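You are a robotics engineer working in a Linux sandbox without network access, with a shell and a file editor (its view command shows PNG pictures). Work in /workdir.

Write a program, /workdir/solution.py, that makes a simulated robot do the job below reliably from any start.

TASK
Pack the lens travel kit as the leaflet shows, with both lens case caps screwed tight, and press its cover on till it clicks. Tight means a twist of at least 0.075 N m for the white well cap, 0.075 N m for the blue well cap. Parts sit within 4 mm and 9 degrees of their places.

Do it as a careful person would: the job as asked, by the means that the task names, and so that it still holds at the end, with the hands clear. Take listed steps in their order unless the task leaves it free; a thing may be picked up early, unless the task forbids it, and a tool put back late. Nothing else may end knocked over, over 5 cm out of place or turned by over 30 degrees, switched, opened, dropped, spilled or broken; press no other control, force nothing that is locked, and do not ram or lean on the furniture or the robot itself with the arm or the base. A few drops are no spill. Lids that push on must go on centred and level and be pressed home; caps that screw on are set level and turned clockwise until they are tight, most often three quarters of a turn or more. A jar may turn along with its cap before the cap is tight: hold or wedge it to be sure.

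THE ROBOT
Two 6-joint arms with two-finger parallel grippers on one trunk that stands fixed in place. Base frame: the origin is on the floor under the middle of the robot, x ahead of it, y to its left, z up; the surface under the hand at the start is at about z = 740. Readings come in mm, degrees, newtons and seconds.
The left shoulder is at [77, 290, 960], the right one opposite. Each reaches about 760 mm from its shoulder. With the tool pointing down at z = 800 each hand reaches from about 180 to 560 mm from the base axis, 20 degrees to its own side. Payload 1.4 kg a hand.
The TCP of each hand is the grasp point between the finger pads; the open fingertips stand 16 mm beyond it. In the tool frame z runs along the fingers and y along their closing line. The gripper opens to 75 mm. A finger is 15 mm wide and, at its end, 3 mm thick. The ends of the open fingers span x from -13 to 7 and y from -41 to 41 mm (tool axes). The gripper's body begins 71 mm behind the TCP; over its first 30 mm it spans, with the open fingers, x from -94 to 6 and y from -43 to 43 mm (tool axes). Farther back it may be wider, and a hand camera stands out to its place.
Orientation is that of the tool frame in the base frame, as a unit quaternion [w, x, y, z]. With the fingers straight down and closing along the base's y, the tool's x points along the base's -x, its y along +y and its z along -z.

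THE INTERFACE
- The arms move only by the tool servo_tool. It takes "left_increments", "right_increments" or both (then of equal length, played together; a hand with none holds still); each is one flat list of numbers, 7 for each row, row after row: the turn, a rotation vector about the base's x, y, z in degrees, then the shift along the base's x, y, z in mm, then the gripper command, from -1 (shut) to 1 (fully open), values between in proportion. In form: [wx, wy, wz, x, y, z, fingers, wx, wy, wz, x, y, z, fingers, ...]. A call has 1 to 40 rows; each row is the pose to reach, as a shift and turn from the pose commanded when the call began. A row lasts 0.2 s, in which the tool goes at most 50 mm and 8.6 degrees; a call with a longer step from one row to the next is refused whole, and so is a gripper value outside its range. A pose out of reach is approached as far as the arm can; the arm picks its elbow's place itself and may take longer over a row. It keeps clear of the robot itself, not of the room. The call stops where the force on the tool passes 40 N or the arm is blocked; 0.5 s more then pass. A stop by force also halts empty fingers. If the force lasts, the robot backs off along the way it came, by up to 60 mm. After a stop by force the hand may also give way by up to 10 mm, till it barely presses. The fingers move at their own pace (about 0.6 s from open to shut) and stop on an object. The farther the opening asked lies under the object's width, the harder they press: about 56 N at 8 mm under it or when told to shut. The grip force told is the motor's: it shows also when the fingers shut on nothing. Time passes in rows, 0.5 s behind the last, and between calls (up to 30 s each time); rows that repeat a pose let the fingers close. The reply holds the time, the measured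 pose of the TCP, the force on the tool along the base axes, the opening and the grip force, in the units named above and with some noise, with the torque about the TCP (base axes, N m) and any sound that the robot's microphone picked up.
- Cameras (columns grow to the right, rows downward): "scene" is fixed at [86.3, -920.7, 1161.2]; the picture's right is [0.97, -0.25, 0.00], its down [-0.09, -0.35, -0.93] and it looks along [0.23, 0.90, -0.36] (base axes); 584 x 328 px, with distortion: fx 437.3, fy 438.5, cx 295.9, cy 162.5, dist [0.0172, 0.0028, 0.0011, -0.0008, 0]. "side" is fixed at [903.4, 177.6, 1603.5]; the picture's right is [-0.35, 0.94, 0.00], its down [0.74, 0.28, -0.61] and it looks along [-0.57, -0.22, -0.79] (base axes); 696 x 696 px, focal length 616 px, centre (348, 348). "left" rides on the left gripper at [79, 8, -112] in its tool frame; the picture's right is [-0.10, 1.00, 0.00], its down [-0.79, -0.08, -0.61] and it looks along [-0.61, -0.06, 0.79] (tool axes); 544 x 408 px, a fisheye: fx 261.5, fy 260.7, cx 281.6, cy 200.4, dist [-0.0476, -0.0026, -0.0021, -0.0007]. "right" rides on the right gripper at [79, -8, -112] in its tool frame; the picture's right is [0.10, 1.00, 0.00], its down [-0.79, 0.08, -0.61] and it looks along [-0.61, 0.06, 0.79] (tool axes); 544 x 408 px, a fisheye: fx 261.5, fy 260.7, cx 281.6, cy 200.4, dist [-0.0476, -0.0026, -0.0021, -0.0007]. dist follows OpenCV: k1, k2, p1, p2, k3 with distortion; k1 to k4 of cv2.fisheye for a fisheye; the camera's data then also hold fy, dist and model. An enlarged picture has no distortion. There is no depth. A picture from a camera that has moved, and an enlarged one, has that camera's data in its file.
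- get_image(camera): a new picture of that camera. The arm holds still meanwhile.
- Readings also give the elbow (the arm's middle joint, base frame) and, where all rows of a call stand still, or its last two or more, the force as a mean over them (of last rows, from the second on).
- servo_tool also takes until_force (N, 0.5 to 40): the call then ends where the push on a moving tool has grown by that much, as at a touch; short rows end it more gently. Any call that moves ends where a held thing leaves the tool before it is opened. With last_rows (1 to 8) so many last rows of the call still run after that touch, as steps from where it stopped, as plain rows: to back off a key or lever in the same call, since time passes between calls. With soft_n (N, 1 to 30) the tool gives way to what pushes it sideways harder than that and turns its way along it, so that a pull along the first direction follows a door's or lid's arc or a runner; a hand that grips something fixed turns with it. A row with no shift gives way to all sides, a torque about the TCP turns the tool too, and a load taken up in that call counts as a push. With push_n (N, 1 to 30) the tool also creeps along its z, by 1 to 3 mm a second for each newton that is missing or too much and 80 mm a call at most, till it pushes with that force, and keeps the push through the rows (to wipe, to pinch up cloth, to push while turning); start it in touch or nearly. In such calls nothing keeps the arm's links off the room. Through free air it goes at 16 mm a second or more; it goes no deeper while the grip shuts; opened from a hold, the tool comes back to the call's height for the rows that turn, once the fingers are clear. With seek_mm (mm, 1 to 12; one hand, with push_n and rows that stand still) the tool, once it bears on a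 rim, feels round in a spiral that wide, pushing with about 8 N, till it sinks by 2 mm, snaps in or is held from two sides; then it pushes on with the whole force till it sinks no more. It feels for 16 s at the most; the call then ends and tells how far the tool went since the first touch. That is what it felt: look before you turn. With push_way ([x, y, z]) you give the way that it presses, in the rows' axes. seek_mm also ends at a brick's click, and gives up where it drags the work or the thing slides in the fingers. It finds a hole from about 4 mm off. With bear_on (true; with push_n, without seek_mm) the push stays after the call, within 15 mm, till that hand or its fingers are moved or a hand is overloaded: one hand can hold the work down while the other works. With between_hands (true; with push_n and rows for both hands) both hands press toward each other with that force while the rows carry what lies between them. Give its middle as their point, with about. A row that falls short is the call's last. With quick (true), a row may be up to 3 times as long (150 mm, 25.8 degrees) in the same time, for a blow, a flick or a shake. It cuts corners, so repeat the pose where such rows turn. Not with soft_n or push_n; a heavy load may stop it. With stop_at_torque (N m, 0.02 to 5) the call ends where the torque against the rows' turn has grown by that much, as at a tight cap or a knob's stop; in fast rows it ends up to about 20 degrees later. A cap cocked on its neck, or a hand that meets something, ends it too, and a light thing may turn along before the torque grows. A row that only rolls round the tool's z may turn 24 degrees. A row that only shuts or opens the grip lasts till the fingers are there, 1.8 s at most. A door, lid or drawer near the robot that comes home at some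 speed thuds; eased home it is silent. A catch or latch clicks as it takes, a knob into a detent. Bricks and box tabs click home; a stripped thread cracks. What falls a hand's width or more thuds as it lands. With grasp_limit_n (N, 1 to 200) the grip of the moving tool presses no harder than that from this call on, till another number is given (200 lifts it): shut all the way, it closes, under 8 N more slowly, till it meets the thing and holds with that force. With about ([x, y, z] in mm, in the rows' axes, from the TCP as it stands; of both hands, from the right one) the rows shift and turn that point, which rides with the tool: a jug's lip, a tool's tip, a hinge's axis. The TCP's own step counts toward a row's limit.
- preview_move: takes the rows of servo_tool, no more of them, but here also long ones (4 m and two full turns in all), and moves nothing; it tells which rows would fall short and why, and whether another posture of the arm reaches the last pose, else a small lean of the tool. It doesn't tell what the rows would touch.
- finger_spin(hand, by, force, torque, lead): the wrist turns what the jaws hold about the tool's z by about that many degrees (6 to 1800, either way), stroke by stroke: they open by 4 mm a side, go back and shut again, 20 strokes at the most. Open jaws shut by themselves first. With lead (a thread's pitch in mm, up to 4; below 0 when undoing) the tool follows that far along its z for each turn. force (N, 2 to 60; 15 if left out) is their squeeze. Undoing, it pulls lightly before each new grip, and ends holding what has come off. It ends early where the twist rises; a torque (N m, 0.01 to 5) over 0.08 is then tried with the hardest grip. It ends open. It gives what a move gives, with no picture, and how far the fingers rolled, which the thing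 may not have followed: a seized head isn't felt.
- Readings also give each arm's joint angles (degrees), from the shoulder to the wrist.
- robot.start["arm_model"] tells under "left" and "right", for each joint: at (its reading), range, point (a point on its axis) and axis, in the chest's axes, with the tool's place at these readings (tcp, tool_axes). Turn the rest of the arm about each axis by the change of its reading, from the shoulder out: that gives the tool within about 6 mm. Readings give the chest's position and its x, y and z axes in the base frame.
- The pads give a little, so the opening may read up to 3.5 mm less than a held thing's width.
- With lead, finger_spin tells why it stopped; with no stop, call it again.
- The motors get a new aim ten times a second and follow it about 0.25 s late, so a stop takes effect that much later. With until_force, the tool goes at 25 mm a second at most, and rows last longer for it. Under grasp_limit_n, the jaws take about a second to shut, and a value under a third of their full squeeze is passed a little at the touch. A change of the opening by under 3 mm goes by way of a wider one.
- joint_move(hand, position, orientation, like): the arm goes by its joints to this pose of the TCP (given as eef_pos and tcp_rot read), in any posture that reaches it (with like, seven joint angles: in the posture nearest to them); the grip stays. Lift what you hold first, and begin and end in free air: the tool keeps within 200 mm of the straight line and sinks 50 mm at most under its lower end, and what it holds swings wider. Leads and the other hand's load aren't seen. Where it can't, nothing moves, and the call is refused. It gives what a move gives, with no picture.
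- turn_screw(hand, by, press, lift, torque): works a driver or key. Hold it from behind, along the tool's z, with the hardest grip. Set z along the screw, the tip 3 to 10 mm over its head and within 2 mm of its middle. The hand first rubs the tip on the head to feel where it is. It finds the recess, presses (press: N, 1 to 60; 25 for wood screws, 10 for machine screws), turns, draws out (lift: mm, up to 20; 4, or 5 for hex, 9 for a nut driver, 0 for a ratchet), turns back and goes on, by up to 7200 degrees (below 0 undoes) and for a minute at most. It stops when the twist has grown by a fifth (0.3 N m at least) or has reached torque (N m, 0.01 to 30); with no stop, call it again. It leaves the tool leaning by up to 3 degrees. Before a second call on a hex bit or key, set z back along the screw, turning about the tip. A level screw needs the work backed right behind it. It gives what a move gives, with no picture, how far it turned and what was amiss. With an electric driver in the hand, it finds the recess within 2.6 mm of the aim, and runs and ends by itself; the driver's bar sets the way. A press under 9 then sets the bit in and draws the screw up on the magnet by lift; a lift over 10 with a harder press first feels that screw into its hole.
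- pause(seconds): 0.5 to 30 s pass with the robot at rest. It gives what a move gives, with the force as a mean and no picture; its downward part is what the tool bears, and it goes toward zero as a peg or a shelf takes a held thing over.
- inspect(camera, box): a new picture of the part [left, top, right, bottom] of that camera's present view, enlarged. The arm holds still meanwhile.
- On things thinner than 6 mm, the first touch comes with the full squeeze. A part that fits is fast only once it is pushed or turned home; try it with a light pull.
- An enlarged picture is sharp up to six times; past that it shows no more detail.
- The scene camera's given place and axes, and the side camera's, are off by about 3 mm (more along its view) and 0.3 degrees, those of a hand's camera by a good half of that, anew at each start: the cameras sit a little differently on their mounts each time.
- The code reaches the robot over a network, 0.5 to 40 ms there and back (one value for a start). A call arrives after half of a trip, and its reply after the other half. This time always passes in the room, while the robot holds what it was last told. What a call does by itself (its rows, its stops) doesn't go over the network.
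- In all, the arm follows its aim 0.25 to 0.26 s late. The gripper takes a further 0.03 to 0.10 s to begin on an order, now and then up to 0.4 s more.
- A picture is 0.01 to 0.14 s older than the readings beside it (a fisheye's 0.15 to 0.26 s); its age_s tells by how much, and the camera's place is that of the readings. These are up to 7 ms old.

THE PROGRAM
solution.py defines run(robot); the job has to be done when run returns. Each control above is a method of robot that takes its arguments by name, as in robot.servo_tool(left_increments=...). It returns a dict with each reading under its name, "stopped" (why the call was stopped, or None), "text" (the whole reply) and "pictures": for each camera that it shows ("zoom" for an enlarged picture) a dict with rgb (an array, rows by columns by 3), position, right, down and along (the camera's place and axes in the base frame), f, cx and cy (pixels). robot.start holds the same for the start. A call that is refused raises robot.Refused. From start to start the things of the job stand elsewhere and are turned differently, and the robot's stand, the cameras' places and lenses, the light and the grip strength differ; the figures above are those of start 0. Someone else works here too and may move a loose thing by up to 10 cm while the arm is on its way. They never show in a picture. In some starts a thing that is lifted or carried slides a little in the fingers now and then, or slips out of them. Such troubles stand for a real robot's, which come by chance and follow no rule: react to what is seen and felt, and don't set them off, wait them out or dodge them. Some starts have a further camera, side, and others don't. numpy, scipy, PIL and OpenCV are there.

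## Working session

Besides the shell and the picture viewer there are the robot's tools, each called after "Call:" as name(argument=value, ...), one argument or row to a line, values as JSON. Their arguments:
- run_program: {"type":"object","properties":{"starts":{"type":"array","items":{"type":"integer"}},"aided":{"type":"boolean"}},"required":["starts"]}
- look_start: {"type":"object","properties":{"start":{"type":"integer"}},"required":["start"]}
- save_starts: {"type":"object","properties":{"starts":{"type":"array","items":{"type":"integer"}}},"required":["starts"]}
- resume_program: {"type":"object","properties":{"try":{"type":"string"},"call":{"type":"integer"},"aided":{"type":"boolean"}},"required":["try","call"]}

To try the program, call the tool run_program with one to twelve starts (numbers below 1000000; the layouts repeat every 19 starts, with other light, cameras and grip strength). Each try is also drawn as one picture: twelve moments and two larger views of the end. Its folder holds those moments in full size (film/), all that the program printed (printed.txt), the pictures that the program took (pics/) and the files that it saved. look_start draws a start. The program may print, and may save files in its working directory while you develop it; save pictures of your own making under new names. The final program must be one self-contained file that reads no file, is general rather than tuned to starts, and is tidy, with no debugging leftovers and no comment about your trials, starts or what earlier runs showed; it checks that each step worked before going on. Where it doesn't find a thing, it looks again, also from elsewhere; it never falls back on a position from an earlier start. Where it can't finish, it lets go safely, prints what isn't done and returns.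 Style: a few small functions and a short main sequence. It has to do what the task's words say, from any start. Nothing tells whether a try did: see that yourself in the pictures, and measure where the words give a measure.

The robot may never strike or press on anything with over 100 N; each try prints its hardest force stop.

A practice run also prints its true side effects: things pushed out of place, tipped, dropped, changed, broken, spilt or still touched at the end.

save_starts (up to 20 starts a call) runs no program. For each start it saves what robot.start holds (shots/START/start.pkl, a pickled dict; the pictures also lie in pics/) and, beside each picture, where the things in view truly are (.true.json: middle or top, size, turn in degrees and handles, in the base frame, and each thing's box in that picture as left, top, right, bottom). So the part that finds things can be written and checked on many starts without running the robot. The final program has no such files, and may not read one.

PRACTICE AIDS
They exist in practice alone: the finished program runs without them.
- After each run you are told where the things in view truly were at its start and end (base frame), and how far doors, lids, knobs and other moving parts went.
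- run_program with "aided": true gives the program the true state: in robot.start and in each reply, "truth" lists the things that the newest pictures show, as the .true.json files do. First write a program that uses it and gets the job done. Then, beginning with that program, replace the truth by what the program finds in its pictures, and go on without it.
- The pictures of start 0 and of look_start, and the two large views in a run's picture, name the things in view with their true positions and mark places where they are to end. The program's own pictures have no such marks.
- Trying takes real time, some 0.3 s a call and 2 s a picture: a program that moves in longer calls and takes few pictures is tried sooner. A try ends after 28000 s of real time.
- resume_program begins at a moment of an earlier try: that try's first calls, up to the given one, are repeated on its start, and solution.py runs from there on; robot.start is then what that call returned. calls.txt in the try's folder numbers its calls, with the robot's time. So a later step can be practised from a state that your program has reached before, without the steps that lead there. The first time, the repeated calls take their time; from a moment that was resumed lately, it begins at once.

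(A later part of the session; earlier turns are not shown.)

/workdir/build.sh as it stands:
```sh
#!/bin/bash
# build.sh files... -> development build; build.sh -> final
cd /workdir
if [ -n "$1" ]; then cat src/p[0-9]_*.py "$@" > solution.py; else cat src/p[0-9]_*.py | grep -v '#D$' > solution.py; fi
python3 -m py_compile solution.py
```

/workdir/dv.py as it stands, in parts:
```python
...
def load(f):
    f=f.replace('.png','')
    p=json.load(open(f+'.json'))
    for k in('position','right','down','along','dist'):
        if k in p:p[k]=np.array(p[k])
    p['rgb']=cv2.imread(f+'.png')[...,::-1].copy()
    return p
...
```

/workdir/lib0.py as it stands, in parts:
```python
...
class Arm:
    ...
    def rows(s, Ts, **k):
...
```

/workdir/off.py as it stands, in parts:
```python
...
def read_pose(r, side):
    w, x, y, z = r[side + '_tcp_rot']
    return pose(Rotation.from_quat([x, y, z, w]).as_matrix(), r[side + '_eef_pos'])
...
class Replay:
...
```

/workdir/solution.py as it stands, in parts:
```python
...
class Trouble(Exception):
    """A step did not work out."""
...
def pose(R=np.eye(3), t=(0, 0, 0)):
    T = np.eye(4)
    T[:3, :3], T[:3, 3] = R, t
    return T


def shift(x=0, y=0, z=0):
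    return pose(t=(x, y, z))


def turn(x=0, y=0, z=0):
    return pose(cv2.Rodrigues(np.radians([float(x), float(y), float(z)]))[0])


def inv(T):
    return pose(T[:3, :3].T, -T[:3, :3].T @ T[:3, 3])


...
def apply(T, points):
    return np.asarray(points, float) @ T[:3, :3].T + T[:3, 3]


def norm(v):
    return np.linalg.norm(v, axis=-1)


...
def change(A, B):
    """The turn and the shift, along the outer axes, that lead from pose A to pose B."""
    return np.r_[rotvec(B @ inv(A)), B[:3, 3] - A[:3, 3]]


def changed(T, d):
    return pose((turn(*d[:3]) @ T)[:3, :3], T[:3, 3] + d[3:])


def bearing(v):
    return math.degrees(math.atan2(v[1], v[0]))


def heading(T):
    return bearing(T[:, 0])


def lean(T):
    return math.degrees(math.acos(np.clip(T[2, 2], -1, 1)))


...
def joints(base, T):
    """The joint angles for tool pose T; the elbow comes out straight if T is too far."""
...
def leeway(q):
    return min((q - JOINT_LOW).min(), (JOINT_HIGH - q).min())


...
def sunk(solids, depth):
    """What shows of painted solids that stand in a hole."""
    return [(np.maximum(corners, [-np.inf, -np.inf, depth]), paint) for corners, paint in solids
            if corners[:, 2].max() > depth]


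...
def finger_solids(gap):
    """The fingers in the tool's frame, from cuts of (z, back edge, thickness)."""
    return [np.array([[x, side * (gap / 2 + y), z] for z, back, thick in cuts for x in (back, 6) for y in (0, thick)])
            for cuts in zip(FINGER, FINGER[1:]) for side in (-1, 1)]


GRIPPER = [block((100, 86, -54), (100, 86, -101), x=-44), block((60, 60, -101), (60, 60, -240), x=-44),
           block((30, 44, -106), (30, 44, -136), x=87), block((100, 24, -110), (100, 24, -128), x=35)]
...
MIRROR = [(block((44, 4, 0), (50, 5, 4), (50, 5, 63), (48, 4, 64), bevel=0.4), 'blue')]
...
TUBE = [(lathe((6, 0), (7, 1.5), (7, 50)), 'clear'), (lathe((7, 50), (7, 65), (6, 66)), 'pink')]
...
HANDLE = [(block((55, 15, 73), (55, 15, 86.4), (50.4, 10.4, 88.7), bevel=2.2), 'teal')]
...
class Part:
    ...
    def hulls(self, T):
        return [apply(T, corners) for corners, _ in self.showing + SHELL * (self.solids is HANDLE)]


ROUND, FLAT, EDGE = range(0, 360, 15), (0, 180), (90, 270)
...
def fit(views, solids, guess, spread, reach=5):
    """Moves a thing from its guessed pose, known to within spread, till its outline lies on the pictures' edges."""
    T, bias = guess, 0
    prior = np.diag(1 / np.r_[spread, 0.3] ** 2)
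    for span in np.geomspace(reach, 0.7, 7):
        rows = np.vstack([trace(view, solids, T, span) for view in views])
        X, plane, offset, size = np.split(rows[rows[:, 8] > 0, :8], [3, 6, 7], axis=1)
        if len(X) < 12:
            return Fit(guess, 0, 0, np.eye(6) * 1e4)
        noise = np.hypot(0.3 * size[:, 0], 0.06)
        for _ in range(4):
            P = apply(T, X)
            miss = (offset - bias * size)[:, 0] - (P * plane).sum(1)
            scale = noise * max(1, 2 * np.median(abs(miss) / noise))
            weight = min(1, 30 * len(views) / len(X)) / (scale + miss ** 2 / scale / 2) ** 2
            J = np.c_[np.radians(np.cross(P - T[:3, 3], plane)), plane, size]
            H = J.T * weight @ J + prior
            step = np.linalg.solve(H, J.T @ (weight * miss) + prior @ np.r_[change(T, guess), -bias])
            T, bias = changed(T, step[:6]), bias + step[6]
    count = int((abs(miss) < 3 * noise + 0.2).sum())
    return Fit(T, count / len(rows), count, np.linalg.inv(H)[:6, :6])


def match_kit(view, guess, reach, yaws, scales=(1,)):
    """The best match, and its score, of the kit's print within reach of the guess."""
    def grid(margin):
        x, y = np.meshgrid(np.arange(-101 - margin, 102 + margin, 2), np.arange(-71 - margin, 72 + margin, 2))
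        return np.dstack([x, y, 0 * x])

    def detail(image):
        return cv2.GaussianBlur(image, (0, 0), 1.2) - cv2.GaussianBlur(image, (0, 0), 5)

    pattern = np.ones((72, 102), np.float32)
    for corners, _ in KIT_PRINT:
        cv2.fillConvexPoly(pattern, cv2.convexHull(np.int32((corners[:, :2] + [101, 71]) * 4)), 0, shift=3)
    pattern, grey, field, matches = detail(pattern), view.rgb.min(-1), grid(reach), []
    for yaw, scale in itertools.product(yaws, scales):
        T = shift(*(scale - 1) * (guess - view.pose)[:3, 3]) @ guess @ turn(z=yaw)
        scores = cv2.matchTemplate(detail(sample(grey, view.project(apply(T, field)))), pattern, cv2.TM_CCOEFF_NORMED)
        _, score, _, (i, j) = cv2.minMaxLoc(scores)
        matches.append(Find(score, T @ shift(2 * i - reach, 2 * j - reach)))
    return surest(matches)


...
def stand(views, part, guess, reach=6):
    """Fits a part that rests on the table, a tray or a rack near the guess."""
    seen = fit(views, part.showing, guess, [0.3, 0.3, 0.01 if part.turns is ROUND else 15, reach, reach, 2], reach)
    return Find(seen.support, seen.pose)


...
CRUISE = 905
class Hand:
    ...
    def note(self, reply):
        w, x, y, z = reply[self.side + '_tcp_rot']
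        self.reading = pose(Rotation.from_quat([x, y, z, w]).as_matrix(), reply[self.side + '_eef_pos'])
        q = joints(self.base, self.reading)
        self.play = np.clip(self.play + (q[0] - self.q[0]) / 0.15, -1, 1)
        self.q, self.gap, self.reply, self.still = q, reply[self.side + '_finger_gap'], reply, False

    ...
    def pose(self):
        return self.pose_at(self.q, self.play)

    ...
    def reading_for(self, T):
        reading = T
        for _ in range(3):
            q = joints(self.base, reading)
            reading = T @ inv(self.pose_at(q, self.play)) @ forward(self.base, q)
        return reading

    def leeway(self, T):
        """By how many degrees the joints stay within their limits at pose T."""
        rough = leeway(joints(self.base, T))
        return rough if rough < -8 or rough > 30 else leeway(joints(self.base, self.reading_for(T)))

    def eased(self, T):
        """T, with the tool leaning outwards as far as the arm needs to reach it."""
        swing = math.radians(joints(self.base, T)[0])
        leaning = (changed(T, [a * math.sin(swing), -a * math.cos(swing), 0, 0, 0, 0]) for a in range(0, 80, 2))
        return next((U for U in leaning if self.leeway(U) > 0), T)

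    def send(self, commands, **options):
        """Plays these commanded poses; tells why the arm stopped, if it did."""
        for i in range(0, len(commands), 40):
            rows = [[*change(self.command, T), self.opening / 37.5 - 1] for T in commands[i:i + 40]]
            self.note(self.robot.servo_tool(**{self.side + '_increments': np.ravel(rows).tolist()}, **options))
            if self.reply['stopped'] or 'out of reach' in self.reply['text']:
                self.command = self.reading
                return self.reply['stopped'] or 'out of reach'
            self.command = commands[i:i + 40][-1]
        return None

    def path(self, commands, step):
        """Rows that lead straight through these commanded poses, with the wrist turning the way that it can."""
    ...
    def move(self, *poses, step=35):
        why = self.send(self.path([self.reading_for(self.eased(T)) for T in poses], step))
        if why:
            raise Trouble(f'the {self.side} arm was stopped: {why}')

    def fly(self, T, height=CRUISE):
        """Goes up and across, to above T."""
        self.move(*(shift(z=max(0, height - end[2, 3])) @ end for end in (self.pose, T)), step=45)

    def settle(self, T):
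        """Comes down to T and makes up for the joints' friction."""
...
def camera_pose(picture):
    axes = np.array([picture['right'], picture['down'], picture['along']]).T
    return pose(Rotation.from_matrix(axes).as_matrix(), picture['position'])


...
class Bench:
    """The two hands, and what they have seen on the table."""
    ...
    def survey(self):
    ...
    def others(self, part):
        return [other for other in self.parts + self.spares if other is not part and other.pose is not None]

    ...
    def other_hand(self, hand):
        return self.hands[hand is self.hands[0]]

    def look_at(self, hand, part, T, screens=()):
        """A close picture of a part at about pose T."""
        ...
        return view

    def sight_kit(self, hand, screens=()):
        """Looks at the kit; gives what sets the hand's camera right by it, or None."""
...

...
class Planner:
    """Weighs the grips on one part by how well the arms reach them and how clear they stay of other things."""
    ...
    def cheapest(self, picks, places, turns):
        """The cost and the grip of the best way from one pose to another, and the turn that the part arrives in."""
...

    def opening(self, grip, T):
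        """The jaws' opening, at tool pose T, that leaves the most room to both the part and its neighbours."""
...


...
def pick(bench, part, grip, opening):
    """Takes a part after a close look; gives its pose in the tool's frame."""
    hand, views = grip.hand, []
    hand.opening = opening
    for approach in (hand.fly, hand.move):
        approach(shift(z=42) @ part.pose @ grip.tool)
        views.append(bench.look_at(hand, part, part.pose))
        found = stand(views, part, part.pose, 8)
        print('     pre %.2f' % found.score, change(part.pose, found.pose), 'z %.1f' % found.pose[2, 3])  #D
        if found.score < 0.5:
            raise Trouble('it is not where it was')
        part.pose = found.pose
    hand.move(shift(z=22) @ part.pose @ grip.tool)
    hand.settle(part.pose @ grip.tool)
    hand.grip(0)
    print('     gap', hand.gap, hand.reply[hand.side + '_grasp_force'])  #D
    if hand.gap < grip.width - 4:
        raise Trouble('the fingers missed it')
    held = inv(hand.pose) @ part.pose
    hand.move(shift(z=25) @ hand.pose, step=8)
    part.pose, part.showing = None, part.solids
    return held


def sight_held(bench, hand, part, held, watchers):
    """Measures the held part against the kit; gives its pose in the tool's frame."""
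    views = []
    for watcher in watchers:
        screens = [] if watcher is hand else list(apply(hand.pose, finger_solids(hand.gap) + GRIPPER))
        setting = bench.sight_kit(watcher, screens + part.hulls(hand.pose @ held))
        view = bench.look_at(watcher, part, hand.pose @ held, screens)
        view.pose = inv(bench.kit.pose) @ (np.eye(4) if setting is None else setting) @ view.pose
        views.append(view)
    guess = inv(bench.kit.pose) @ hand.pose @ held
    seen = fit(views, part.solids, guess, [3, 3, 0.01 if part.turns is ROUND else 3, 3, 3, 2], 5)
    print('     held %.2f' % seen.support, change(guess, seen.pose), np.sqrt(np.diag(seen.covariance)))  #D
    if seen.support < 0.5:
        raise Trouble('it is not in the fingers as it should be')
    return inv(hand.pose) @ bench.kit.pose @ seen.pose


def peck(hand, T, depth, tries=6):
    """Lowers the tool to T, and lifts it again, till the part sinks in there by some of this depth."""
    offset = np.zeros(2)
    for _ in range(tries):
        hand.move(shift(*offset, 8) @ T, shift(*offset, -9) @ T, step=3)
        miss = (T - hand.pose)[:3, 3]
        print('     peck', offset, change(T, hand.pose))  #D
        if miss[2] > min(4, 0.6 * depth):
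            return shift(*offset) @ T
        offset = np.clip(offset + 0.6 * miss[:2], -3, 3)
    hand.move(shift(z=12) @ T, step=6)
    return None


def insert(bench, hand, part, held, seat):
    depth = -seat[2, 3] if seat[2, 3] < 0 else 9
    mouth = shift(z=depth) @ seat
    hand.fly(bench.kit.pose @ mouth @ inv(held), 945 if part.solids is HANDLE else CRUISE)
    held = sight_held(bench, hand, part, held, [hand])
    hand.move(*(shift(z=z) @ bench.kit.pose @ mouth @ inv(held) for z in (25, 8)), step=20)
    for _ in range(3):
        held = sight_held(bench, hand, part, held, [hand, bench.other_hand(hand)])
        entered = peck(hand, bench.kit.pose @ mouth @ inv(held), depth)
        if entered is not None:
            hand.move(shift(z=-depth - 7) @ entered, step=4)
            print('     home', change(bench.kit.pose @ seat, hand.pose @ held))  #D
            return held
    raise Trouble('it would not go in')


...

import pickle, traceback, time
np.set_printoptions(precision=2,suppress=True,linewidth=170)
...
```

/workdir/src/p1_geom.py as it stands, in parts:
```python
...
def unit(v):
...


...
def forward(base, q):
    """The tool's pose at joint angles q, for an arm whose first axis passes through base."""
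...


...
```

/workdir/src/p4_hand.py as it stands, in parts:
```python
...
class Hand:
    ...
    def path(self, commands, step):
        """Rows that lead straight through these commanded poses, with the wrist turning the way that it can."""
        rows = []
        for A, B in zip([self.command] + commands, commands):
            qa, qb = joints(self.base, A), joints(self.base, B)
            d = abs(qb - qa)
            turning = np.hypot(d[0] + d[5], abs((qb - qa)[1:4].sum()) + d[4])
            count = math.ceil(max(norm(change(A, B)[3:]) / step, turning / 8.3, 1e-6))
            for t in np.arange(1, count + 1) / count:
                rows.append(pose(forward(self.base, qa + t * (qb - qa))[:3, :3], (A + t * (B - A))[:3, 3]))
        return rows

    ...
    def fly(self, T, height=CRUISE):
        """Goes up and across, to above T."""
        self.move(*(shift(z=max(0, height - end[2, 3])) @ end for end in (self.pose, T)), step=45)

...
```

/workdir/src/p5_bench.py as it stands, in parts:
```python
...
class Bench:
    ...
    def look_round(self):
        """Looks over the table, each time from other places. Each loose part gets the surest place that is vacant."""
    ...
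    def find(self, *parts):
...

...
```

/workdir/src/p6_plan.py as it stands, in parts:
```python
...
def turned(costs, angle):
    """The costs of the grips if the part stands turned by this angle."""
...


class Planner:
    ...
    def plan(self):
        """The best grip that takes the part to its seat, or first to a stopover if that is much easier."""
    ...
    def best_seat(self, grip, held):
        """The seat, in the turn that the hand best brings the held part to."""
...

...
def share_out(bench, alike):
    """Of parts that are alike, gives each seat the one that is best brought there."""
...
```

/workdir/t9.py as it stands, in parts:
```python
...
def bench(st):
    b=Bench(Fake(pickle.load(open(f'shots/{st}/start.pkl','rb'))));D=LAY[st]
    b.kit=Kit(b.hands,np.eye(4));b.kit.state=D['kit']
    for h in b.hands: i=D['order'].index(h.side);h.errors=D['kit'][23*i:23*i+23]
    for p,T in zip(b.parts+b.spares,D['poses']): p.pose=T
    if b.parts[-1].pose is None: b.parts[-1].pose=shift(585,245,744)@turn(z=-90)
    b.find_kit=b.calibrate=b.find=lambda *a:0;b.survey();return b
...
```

```bash
cd /workdir && cat > ed.py <<'E'
def sub(f,a,b):
    import glob
    f=glob.glob(f'/workdir/src/p{f}_*.py')[0] if isinstance(f,int) else f
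    s=open(f).read(); assert s.count(a)==1,(f,a,s.count(a)); open(f,'w').write(s.replace(a,b))
E
python3 - <<'E'
from ed import sub
sub(5,"""    def find(self, *parts):
        for _ in SIDESTEPS:
            if any(part.pose is None for part in parts):
                self.look_round()
        for part in parts:
            if part.pose is None:
                raise Trouble(f'the {part.name} is not in sight')
""","""    def find(self, part):
        for _ in SIDESTEPS:
            if part.pose is None:
                self.look_round()
        if part.pose is None:
            raise Trouble(f'the {part.name} is not in sight')
        return part.pose
""")
sub(5,"""        self.find(*self.parts)
        mirror, tube, wand = (part.pose[:3, 3] for part in self.parts if part.name in ('mirror', 'tweezers tube', 'wand'))
        self.tray = shift(*tube[:2]) @ turn(z=bearing(mirror - wand) - 90) @ shift(-40, 13)
""","""        mirror, tube = (self.find(part)[:2, 3] for part in self.parts if part.solids is MIRROR or part.solids is TUBE)
        self.tray = shift(*tube) @ turn(z=bearing(mirror - tube) - 90) @ shift(-40, 13)
        if any(part.pose is None for part in self.parts):
            self.look_round()
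""")
E
cat > src/p7_skills.py <<'E'


# ---------------------------------------------------------------- handling a part

TIGHT = 0.22


def pick(planner, grip):
    """Takes the part after a close look; gives its pose in the tool's frame."""
    bench, part, hand, views = planner.bench, planner.part, grip.hand, []
    bench.use(hand)
    hand.opening = planner.opening(grip.width, part.pose @ grip.tool)
    T, part.pose = part.pose, None
    for approach in (hand.fly, hand.move):
        approach(shift(z=42) @ T @ grip.tool)
        views.append(bench.look_at(hand, part, T))
        old = T  #D
        score, T = stand(views, part, T, 8)
        print('     pre %.2f' % score, change(old, T), 'z %.1f' % T[2, 3])  #D
        if score < 0.4:
            raise Trouble('it is not where it was')
    hand.move(shift(z=22) @ T @ grip.tool)
    hand.settle(T @ grip.tool)
    hand.grip(0)
    print('     gap', hand.gap, hand.reply[hand.side + '_grasp_force'])  #D
    if hand.gap < 0.8 * grip.width - 2:
        raise Trouble('the fingers missed it')
    held, part.showing = inv(hand.pose) @ T, part.solids
    hand.move(shift(z=25) @ hand.pose, step=8)
    return held


def measure(bench, hand, part, guess, spread, watchers):
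    """Fits a part that is in or by the hand, against the kit. The guess is a function, as both may be set right."""
    views, settings = [], []
    for watcher in watchers:
        screens = [] if watcher is hand else list(apply(hand.pose, finger_solids(hand.gap) + GRIPPER))
        settings.append(bench.sight_kit(watcher, screens + part.hulls(guess())))
        views.append(bench.look_at(watcher, part, guess(), screens))
        views[-1].pose = inv(bench.kit.pose) @ (np.eye(4) if settings[-1] is None else settings[-1]) @ views[-1].pose
    seen = fit(views, part.showing, inv(bench.kit.pose) @ guess(), spread * np.r_[1, 1, 0.01 + (part.turns is not ROUND), 1, 1, 1])
    print('     seen %.2f' % seen.support, change(inv(bench.kit.pose) @ guess(), seen.pose), np.sqrt(np.diag(seen.covariance)))  #D
    return seen._replace(pose=bench.kit.pose @ seen.pose)


def sight_held(bench, hand, part, held, watchers):
    """The held part's pose in the tool's frame, as these hands' cameras see it."""
    seen = measure(bench, hand, part, lambda: hand.pose @ held, [3, 3, 3, 3, 3, 2], watchers)
    if seen.support < 0.3:
        raise Trouble('it is not in the fingers as it should be')
    return inv(hand.pose) @ seen.pose


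def peck(hand, T, depth):
    """Lowers the tool to T, and lifts it again, till the part sinks in there by some of this depth."""
    offset = np.zeros(2)
    for _ in range(6):
        hand.move(shift(*offset, 8) @ T, shift(*offset, -9) @ T, step=3)
        miss = (T - hand.pose)[:3, 3]
        print('     peck', offset, change(T, hand.pose))  #D
        if miss[2] > min(4, 0.6 * depth):
            hand.move(shift(*offset, -depth - 7) @ T, step=4)
            return True
        offset = np.clip(offset + 0.6 * miss[:2], -3, 3)
    hand.move(shift(z=12) @ T, step=6)
    return False


def insert(bench, hand, part, held):
    """Carries the held part over its seat, measures it there and sets it in."""
    depth = -part.seat[2, 3] if part.seat[2, 3] < 0 else 9
    mouth = shift(z=depth) @ part.seat
    hand.fly(bench.kit.pose @ mouth @ inv(held), 945 if part.solids is HANDLE else CRUISE)
    held = sight_held(bench, hand, part, held, [hand])
    hand.move(*(shift(z=z) @ bench.kit.pose @ mouth @ inv(held) for z in (60, 25, 8)), step=20)
    for _ in range(4):
        held = sight_held(bench, hand, part, held, [hand, bench.other_hand(hand)])
        if peck(hand, bench.kit.pose @ mouth @ inv(held), depth):
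            print('     home', change(bench.kit.pose @ part.seat, hand.pose @ held))  #D
            return
    raise Trouble('it would not go in')


def let_go(planner, hand):
    hand.grip(planner.opening(hand.gap + 1, hand.pose))
    hand.move(shift(z=40) @ hand.pose, step=10)


def twist(planner, hand):
    """Turns the gripped cap clockwise as far as the arm can; tells how far, and whether it met the set torque."""
    start, axis = hand.pose, planner.bench.kit.pose @ planner.part.seat
    arc = (axis @ turn(z=-angle) @ inv(axis) @ start for angle in range(0, 250, 5))
    arc = list(itertools.takewhile(lambda T: planner.cost(hand, T, hand.gap) < 25, arc))
    why = hand.send([hand.reading_for(shift(z=-8) @ T) for T in arc], stop_at_torque=TIGHT)
    return (20 - heading(hand.pose @ inv(start))) % 360 - 20, 'torque' in (why or '')


def regrip(planner, hand):
    """Grips the cap anew, where a hand has the longest stroke ahead of it; gives that hand."""
    bench = planner.bench
    let_go(planner, hand)
    bench.sight_kit(hand)
    costs = planner.costs(bench.kit.pose @ planner.part.seat, 8)
    strokes = np.cumprod([turned(costs, -angle) < 15 for angle in range(0, 195, 15)], axis=0).sum(0)
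    costs[bench.hands.index(hand)] -= 3
    hand, tool, width = planner.cheapest(costs - 2 * strokes)
    T = bench.kit.pose @ planner.part.seat @ tool
    height = 0 if hand is bench.working else CRUISE
    bench.use(hand)
    hand.opening = planner.opening(width, T)
    hand.fly(shift(z=30) @ T, height)
    bench.sight_kit(hand)
    hand.settle(bench.kit.pose @ planner.part.seat @ tool)
    hand.grip(0)
    return hand


def screw_tight(planner, hand):
    """Turns the cap, stroke by stroke, till a fresh grip meets the set torque at once; gives the hand that holds it."""
    total = 0
    for _ in range(9):
        angle, tight = twist(planner, hand)
        total += angle
        print('     twist', hand.side, 'tilt %.0f turn %.0f' % (180 - lean(hand.pose), angle), tight, hand.gap, (inv(planner.bench.kit.pose @ planner.part.seat) @ hand.pose @ shift(-.5, 0, 10))[:3, 3])  #D
        if tight and angle < 15:
            if total < 180:
                raise Trouble('it jammed on its neck')
            return hand
        hand = regrip(planner, hand)
    raise Trouble('it did not get tight')


def press_home(hand):
    """Presses on the cover, a little harder each time, till after it has clicked."""
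    for _ in range(8):
        clicked = 'snap' in hand.heard or 'click' in hand.heard
        hand.send(hand.path([shift(z=-5) @ hand.command], 3))
        if clicked:
            return
    raise Trouble('it did not click')


def check_seated(bench, hand, part):
    """Looks whether the part sits in its place; if not, it is noted where it stands instead."""
    part.showing = sunk(part.solids, -part.seat[2, 3])
    seen = measure(bench, hand, part, lambda: bench.kit.pose @ part.seat, [2, 2, 2, 1, 1, 3], [hand, bench.other_hand(hand)])
    off = change(bench.kit.pose @ part.seat, seen.pose)
    part.pose = seen.pose if seen.support > 0.3 else None
    part.packed = part.pose is not None and norm(off[:3]) < 8 and norm(off[3:]) < 4.5
    if not part.packed:
        raise Trouble('it does not sit in its place')


def bring(bench, part):
    """Takes a part to its seat and makes it fast there, or takes it to a stopover."""
    planner = Planner(bench, part)
    cost, grip, stopover = planner.plan()
    print('==', part.name, REC.n, grip.hand.side, 'cost %.1f width %d tilt %.0f' % (cost, grip.width, 180 - lean(grip.tool)), part.pose[:3, 3], 'HOP' * (stopover is not None))  #D
    if cost > 1000:
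        part.pose = None
        raise Trouble('no hand gets at it')
    hand, held = grip.hand, pick(planner, grip)
    if stopover is not None:
        hand.fly(stopover @ inv(held))
        hand.move(*(shift(z=z) @ stopover @ inv(held) for z in (20, -4)), step=8)
        let_go(planner, hand)
        part.pose = stopover
        return
    part.seat, hand.heard = planner.best_seat(grip, held), ''
    insert(bench, hand, part, held)
    if part.name.endswith('cap'):
        hand = screw_tight(planner, hand)
    elif part.solids is HANDLE:
        press_home(hand)
    let_go(planner, hand)
    check_seated(bench, hand, part)
E
cat > src/p8_main.py <<'E'


def back_off(hand):
    """Lowers what the hand may hold till it rests, lets go and rises."""
    if hand.opening == 0 and hand.gap > 2:
        for _ in range(25):
            if hand.send(hand.path([shift(z=-8) @ hand.command], 8)) or (hand.reading - hand.command)[2, 3] > 6:
                break
    hand.grip(max(hand.opening, hand.gap + 8))
    hand.send(hand.path([hand.reading_for(hand.eased(shift(z=60) @ hand.pose))], 10))


def pack(bench, part):
    for _ in range(5):
        bench.find(part)
        alike = [other for other in bench.others(None) if other.name == part.name and not other.packed]
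        if len(alike) > 1:
            share_out(bench, alike)
        try:
            bring(bench, part)
        except Trouble as trouble:
            print(f'The {part.name}: {trouble}.')
            print('TROUBLE', REC.n)  #D
            back_off(bench.working)
        if part.packed:
            return
    raise Trouble(f'the {part.name} could not be packed')


def run(robot):
    bench = Bench(robot)
    try:
        bench.survey()
        for part in bench.parts:
            pack(bench, part)
        bench.use(None)
        print('The kit is packed and its cover has clicked on.')
    except (Trouble, robot.Refused) as trouble:
        back_off(bench.working)
        print(f'Stopped: {trouble}. Not done:', ', '.join(part.name for part in bench.parts if not part.packed))
E
cat > dev.py <<'E'


_pack=pack
def pack(bench,part):
    if bench.rounds>4: raise Trouble('too many rounds')
    try: _pack(bench,part)
    except Trouble as e: print('GIVEUP',e)
E
./build.sh dev.py rec.py && wc -l solution.py
```

```text
1190 solution.py
```

```bash
cd /workdir && cat > smoke.py <<'E'
# smoke.py layouts : runs solution.py against a kinematic echo with stubbed vision
from t9 import *
import io,contextlib
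time.sleep=lambda s:None
class Echo:
    Refused=Replay.Refused
    def __init__(s,st):
        s.start=s.r=pickle.load(open(f'shots/{st}/start.pkl','rb'));s.T={k:read_pose(s.r,k) for k in('left','right')};s.M={k:inv(s.T[k])@camera_pose(s.start['pictures'][k]) for k in s.T};s.n=0;s.t=0;s.turned=0;s.pics=0
    def inspect(s,camera,box):
        assert 0<=box[0]<box[2]<=544 and 0<=box[1]<box[3]<=408,box
        s.n+=1;s.pics+=1;C=s.T[camera]@s.M[camera]
        return dict(pictures=dict(zoom=dict(rgb=np.full((64,64,3),170,np.uint8),f=60,cx=32,cy=32,position=C[:3,3],right=C[:3,0],down=C[:3,1],along=C[:3,2])))
    def servo_tool(s,**k):
        s.r=dict(s.r,stopped=None,text='',heard='snap');s.n+=1
        for side in s.T:
            if side+'_increments' in k:
                R=np.reshape(k[side+'_increments'],(-1,7));P=[s.T[side]]+[changed(s.T[side],r[:6]) for r in R];s.t+=.5+.2*len(R)
                D=np.array([change(a,b) for a,b in zip(P,P[1:])]);assert norm(D[:,:3]).max()<8.6 and norm(D[:,3:]).max()<50 and 0<len(R)<=40 and abs(R[:,6]).max()<=1,(norm(D[:,:3]).max(),len(R))
                base=np.array([60,300 if side=='left' else -300,960]);lw=min(leeway(joints(base,T)) for T in P)
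                if lw<-1: print('LEEWAY',s.n,side,lw,min((joints(base,T) for T in P),key=leeway).round(),file=sys.stderr)
                if 'stop_at_torque' in k:
                    if s.turned>=1000: s.turned=0
                    if s.turned>=275: s.turned=1000
                    for i,d in enumerate(D):
                        s.turned-=d[2]
                        if s.turned>=275: P=P[:i+2];s.r['stopped']='torque';break
                s.T[side]=T=P[-1];x,y,z,w=Rotation.from_matrix(T[:3,:3]).as_quat();s.r[side+'_eef_pos']=T[:3,3].tolist();s.r[side+'_tcp_rot']=[w,x,y,z]
                s.r[side+'_finger_gap']=(R[-1,6]+1)*37.5 or s.width-1
        return s.r
for st in map(int,sys.argv[1:]):
    G={};exec(compile(open('solution.py').read().split('import pickle, traceback')[0],'solution.py','exec'),G);E=G['REC']=Echo(st);b0=bench(st)
    G['fit']=lambda v,s,g,*a,**k:G['Fit'](g,1,200,np.eye(6))
    G['match_kit']=lambda *a,**k:G['Find'](1,b0.kit.pose)
    G['search']=lambda v,p,*a:[G['Find'](1,o.pose) for o in b0.parts+b0.spares if o.name==p.name and o.pose is not None]
    pk=G['pick']
    def pick2(P,g,*a): E.width=g.width;return pk(P,g,*a)
    G['pick']=pick2
    o=io.StringIO()
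    try:
        with contextlib.redirect_stdout(o): G['run'](E)
    finally: open('tmp/smoke.txt','w').write(o.getvalue())
    print(st,'calls',E.n,'pics',E.pics,'t %.0f'%E.t,*[l[:60].strip() for l in o.getvalue().split('\n') if l.startswith(('The','Stop','GIVE','     twist')) or 'HOP' in l],sep=' | ')
E
export OMP_NUM_THREADS=1 OPENBLAS_NUM_THREADS=1; (python3 smoke.py 0 9 3 > tmp/a.txt 2>&1 &  python3 smoke.py 13 18 10 > tmp/b.txt 2>&1; wait); cat tmp/a.txt tmp/b.txt | cut -c1-900
```

```text
Traceback (most recent call last):
  File "/workdir/smoke.py", line 31, in <module>
    G={};exec(compile(open('solution.py').read().split('import pickle, traceback')[0],'solution.py','exec'),G);E=G['REC']=Echo(st);b0=bench(st)
                                                                                                                                      ~~~~~^^^^
  File "/workdir/t9.py", line 9, in bench
    b.find_kit=b.calibrate=b.find=lambda *a:0;b.survey();return b
                                              ~~~~~~~~^^
  File "/workdir/src/p5_bench.py", line 93, in survey
    mirror, tube = (self.find(part)[:2, 3] for part in self.parts if part.solids is MIRROR or part.solids is TUBE)
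    ^^^^^^^^^^^^
  File "/workdir/src/p5_bench.py", line 93, in <genexpr>
    mirror, tube = (self.find(part)[:2, 3] for part in self.parts if part.solids is MIRROR or part.solids is TUBE)
                    ~~~~~~~~~~~~~~~^^^^^^^
TypeError: 'int' object is not subscriptable
Traceback (most recent call last):
  File "/workdir/smoke.py", line 31, in <module>
    G={};exec(compile(open('solution.py').read().split('import pickle, traceback')[0],'solution.py','exec'),G);E=G['REC']=Echo(st);b0=bench(st)
                                                                                                                                      ~~~~~^^^^
  File "/workdir/t9.py", line 9, in bench
    b.find_kit=b.calibrate=b.find=lambda *a:0;b.survey();return b
                                              ~~~~~~~~^^
  File "/workdir/src/p5_bench.py", line 93, in survey
    mirror, tube = (self.find(part)[:2, 3] for part in self.parts if part.solids is MIRROR or part.solids is TUBE)
    ^^^^^^^^^^^^
  File "/workdir/src/p5_bench.py", line 93, in <genexpr>
    mirror, tube = (self.find(part)[:2, 3] for part in self.parts if part.solids is MIRROR or part.solids is TUBE)
                    ~~~~~~~~~~~~~~~^^^^^^^
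TypeError: 'int' object is not subscriptable
```

```bash
cd /workdir && sed -i 's/b.find_kit=b.calibrate=b.find=/b.find_kit=b.calibrate=b.look_round=/' t9.py; export OMP_NUM_THREADS=1 OPENBLAS_NUM_THREADS=1; (python3 smoke.py 0 9 3 > tmp/a.txt 2>&1 &  python3 smoke.py 13 18 10 > tmp/b.txt 2>&1; wait); cat tmp/a.txt tmp/b.txt | cut -c1-900 | tail -40
```

```text
LEEWAY 104 right -5.24 [42. 80. 14. 84. -1. 12.]
LEEWAY 114 right -6.985006278457533 [42. 79. 14. 93.  9. 83.]
0 | calls | 475 | pics | 147 | t 541 | twist right tilt 5 turn 0 False 31.5 [-0.   -0.   -6.96 | twist right tilt 15 turn 205 False 31.5 [-0.14 -0.04  0 | twist right tilt 15 turn 75 True 31.5 [1.84 0.51 1.  ] | twist right tilt 15 turn 0 True 31.5 [-0.15 -0.04  0.98 | twist right tilt 10 turn 0 True 31.5 [ 0.   -0.   -6.46 | The blue cap: it jammed on its neck. | twist right tilt 10 turn 0 True 31.5 [-0.06  0.04 -6.46 | The blue cap: it jammed on its neck. | twist right tilt 10 turn 0 True 31.5 [-0.06  0.04 -6.46 | The blue cap: it jammed on its neck. | twist right tilt 10 turn 0 True 31.5 [-0.06  0.04 -6.46 | The blue cap: it jammed on its neck. | twist right tilt 10 turn 0 True 31.5 [-0.06  0.04 -6.46 | The blue cap: it jammed on its neck. | GIVEUP the blue cap could not be packed | Stopped: too many rounds. Not done: blue cap, blue blister,
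9 | calls | 472 | pics | 147 | t 511 | twist right tilt 5 turn -0 False 31.5 [ 0.07  0.01 -6.9 | twist right tilt 5 turn 180 False 31.5 [-0.61 -1.72  0. | twist right tilt 5 turn 100 True 31.5 [-0.63 -1.72  0.0 | twist right tilt 5 turn 0 True 31.5 [-0.    0.    0.04] | twist right tilt 0 turn -0 True 31.5 [ 0.  -0.  -7.5] | The blue cap: it jammed on its neck. | twist right tilt 0 turn -0 True 31.5 [-0.04  0.02 -7.5 | The blue cap: it jammed on its neck. | twist right tilt 0 turn -0 True 31.5 [-0.04  0.02 -7.5 | The blue cap: it jammed on its neck. | twist right tilt 0 turn -0 True 31.5 [-0.04  0.02 -7.5 | The blue cap: it jammed on its neck. | twist right tilt 0 turn -0 True 31.5 [-0.04  0.02 -7.5 | The blue cap: it jammed on its neck. | GIVEUP the blue cap could not be packed | Stopped: too many rounds. Not done: blue cap, blue blister,
3 | calls | 472 | pics | 147 | t 531 | twist right tilt 0 turn -0 False 31.5 [ 0.07  0.   -7.5 | twist right tilt 5 turn 180 False 31.5 [-0.   -0.    0. | twist right tilt 5 turn 100 True 31.5 [-1.27 -0.66  0.0 | twist right tilt 5 turn 0 True 31.5 [-0.    0.    0.04] | twist right tilt 0 turn -0 True 31.5 [ 0.05  0.01 -7.5 | The blue cap: it jammed on its neck. | twist right tilt 0 turn -0 True 31.5 [-0.  -0.  -7.5] | The blue cap: it jammed on its neck. | twist right tilt 0 turn -0 True 31.5 [-0.  -0.  -7.5] | The blue cap: it jammed on its neck. | twist right tilt 0 turn -0 True 31.5 [-0.  -0.  -7.5] | The blue cap: it jammed on its neck. | twist right tilt 0 turn -0 True 31.5 [-0.  -0.  -7.5] | The blue cap: it jammed on its neck. | GIVEUP the blue cap could not be packed | Stopped: too many rounds. Not done: blue cap, blue blister,
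LEEWAY 63 right -5.24 [20. 70. 14. 84. 28. 67.]
LEEWAY 112 left -5.24 [-26.  79.  14.  84.  23.  73.]
LEEWAY 121 left -5.24 [-29.  79.  14.  77.  -4. -21.]
LEEWAY 133 left -6.116664515667594 [-44.  69.  14.  92.  -7.  10.]
LEEWAY 165 left -5.24 [-34.  79.  14.  87.   1.  32.]
LEEWAY 113 right -5.24 [33. 79. 14. 89.  7. 95.]
LEEWAY 122 right -5.24 [35. 79. 14. 78.  1.  5.]
LEEWAY 13 right -5.24 [ 36.  72.  14.  76. -10. -42.]
LEEWAY 112 left -5.24 [-36.  79.  14.  91.   9. 104.]
LEEWAY 121 left -5.24 [-34.  79.  14.  79.   1.   2.]
LEEWAY 166 right -5.24 [29. 79. 14. 89.  4. 62.]
13 | calls | 618 | pics | 281 | t 619 | twist left tilt 20 turn -0 False 31.5 [-0.13  0.04 -5.6 | twist left tilt 25 turn 155 False 31.5 [ 1.93 -0.61  1. | twist left tilt 25 turn 120 True 31.5 [ 1.93 -0.62  1.6 | twist left tilt 25 turn -0 True 31.5 [ 0.   -0.    1.68 | twist left tilt 5 turn -0 False 31.5 [ 0.13  0.02 -6.96 | twist left tilt 10 turn 180 False 31.5 [1.46 0.29 0.55] | twist left tilt 10 turn 95 True 31.5 [1.84 0.36 0.55] | twist left tilt 10 turn -0 True 31.5 [0.04 0.01 0.54] | The kit is packed and its cover has clicked on.
18 | calls | 474 | pics | 147 | t 515 | twist right tilt 15 turn 0 False 31.5 [ 0.01 -0.01 -6.0 | twist right tilt 10 turn 190 False 31.5 [-1.99  0.07  0 | twist right tilt 10 turn 90 True 31.5 [-2.    0.09  0.5 | twist right tilt 10 turn 0 True 31.5 [0.   0.   0.54] | twist right tilt 30 turn 0 True 31.5 [ 0.   -0.   -5.05 | The blue cap: it jammed on its neck. | twist right tilt 30 turn 0 True 31.5 [-0.04  0.02 -5.05 | The blue cap: it jammed on its neck. | twist right tilt 30 turn 0 True 31.5 [-0.04  0.02 -5.05 | The blue cap: it jammed on its neck. | twist right tilt 30 turn 0 True 31.5 [-0.04  0.02 -5.05 | The blue cap: it jammed on its neck. | twist right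 tilt 30 turn 0 True 31.5 [-0.04  0.02 -5.05 | The blue cap: it jammed on its neck. | GIVEUP the blue cap could not be packed | Stopped: too many rounds. Not done: blue cap, blue blister,
10 | calls | 629 | pics | 283 | t 594 | twist right tilt 15 turn 0 False 31.5 [-0.05 -0.01 -6.0 | twist left tilt 10 turn 185 False 31.5 [-0.01  0.01  0. | twist left tilt 10 turn 90 True 31.5 [-1.49  1.33  0.55 | twist left tilt 10 turn -0 True 31.5 [-0.03  0.03  0.54 | twist right tilt 20 turn 0 False 31.5 [-0.02  0.   -5.6 | twist right tilt 10 turn 180 False 31.5 [-0.77  1.74  0 | twist right tilt 10 turn 95 True 31.5 [-0.77  1.75  0.5 | twist right tilt 10 turn 0 True 31.5 [0.   0.   0.54] | == cleaner bottle 538 right cost 470.4 width 19 tilt 75 [ 81 | The kit is packed and its cover has clicked on.
```

```bash
cd /workdir && python3 - <<'E'
from ed import sub
sub(4,"""                rows.append(pose(forward(self.base, qa + t * (qb - qa))[:3, :3], (A + t * (B - A))[:3, 3]))
""","""                T = pose(forward(self.base, qa + t * (qb - qa))[:3, :3], (A + t * (B - A))[:3, 3])
                drawn_in = (shift(*d * unit(self.base[:2] - T[:2, 3])) @ T for d in range(0, 100, 2))
                rows.append(next((U for U in drawn_in if leeway(joints(self.base, U)) > -0.5), T))
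""")
sub(4,"with the wrist turning the way that it can.","as far as the arm's reach and its wrist allow.")
sub(4,"step=45)","step=40)")
sub(7,"planner.cost(hand, T, hand.gap) < 25","planner.cost(hand, shift(z=3) @ T, hand.gap) < 25")
sub('smoke.py',"if s.turned>=1000: s.turned=0","if s.turned>=900: s.turned=0")
E
./build.sh dev.py rec.py; export OMP_NUM_THREADS=1 OPENBLAS_NUM_THREADS=1; (python3 smoke.py 0 9 3 4 5 > tmp/a.txt 2>&1 &  python3 smoke.py 13 18 10 8 17 > tmp/b.txt 2>&1; wait); cat tmp/a.txt tmp/b.txt | sed 's/twist[^|]*|//g' | tr -s ' ' | cut -c1-300 | tail -40
```

```text
0 | calls | 673 | pics | 297 | t 674 | The blue cap: it jammed on its neck. | The kit is packed and its cover has clicked on.
9 | calls | 694 | pics | 301 | t 707 | The blue cap: it jammed on its neck. | == wipes 478 right cost 69.9 width 37 tilt 65 [ 784.32 -349. | The kit is packed and its cover has clicked on.
3 | calls | 605 | pics | 279 | t 563 | The kit is packed and its cover has clicked on.
4 | calls | 618 | pics | 281 | t 661 | The kit is packed and its cover has clicked on.
5 | calls | 606 | pics | 279 | t 624 | The kit is packed and its cover has clicked on.
13 | calls | 609 | pics | 279 | t 619 | The kit is packed and its cover has clicked on.
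18 | calls | 600 | pics | 277 | t 633 | The kit is packed and its cover has clicked on.
10 | calls | 611 | pics | 279 | t 583 | == cleaner bottle 520 right cost 470.4 width 19 tilt 75 [ 81 | The kit is packed and its cover has clicked on.
8 | calls | 606 | pics | 279 | t 635 | The kit is packed and its cover has clicked on.
17 | calls | 678 | pics | 297 | t 695 | The blue cap: it jammed on its neck. | The saline bottle: no hand gets at it. | The saline bottle: no hand gets at it. | The saline bottle: no hand gets at it. | The saline bottle: no hand gets at it. | The saline bottle: no hand gets at it. | GIVEUP the salin
```

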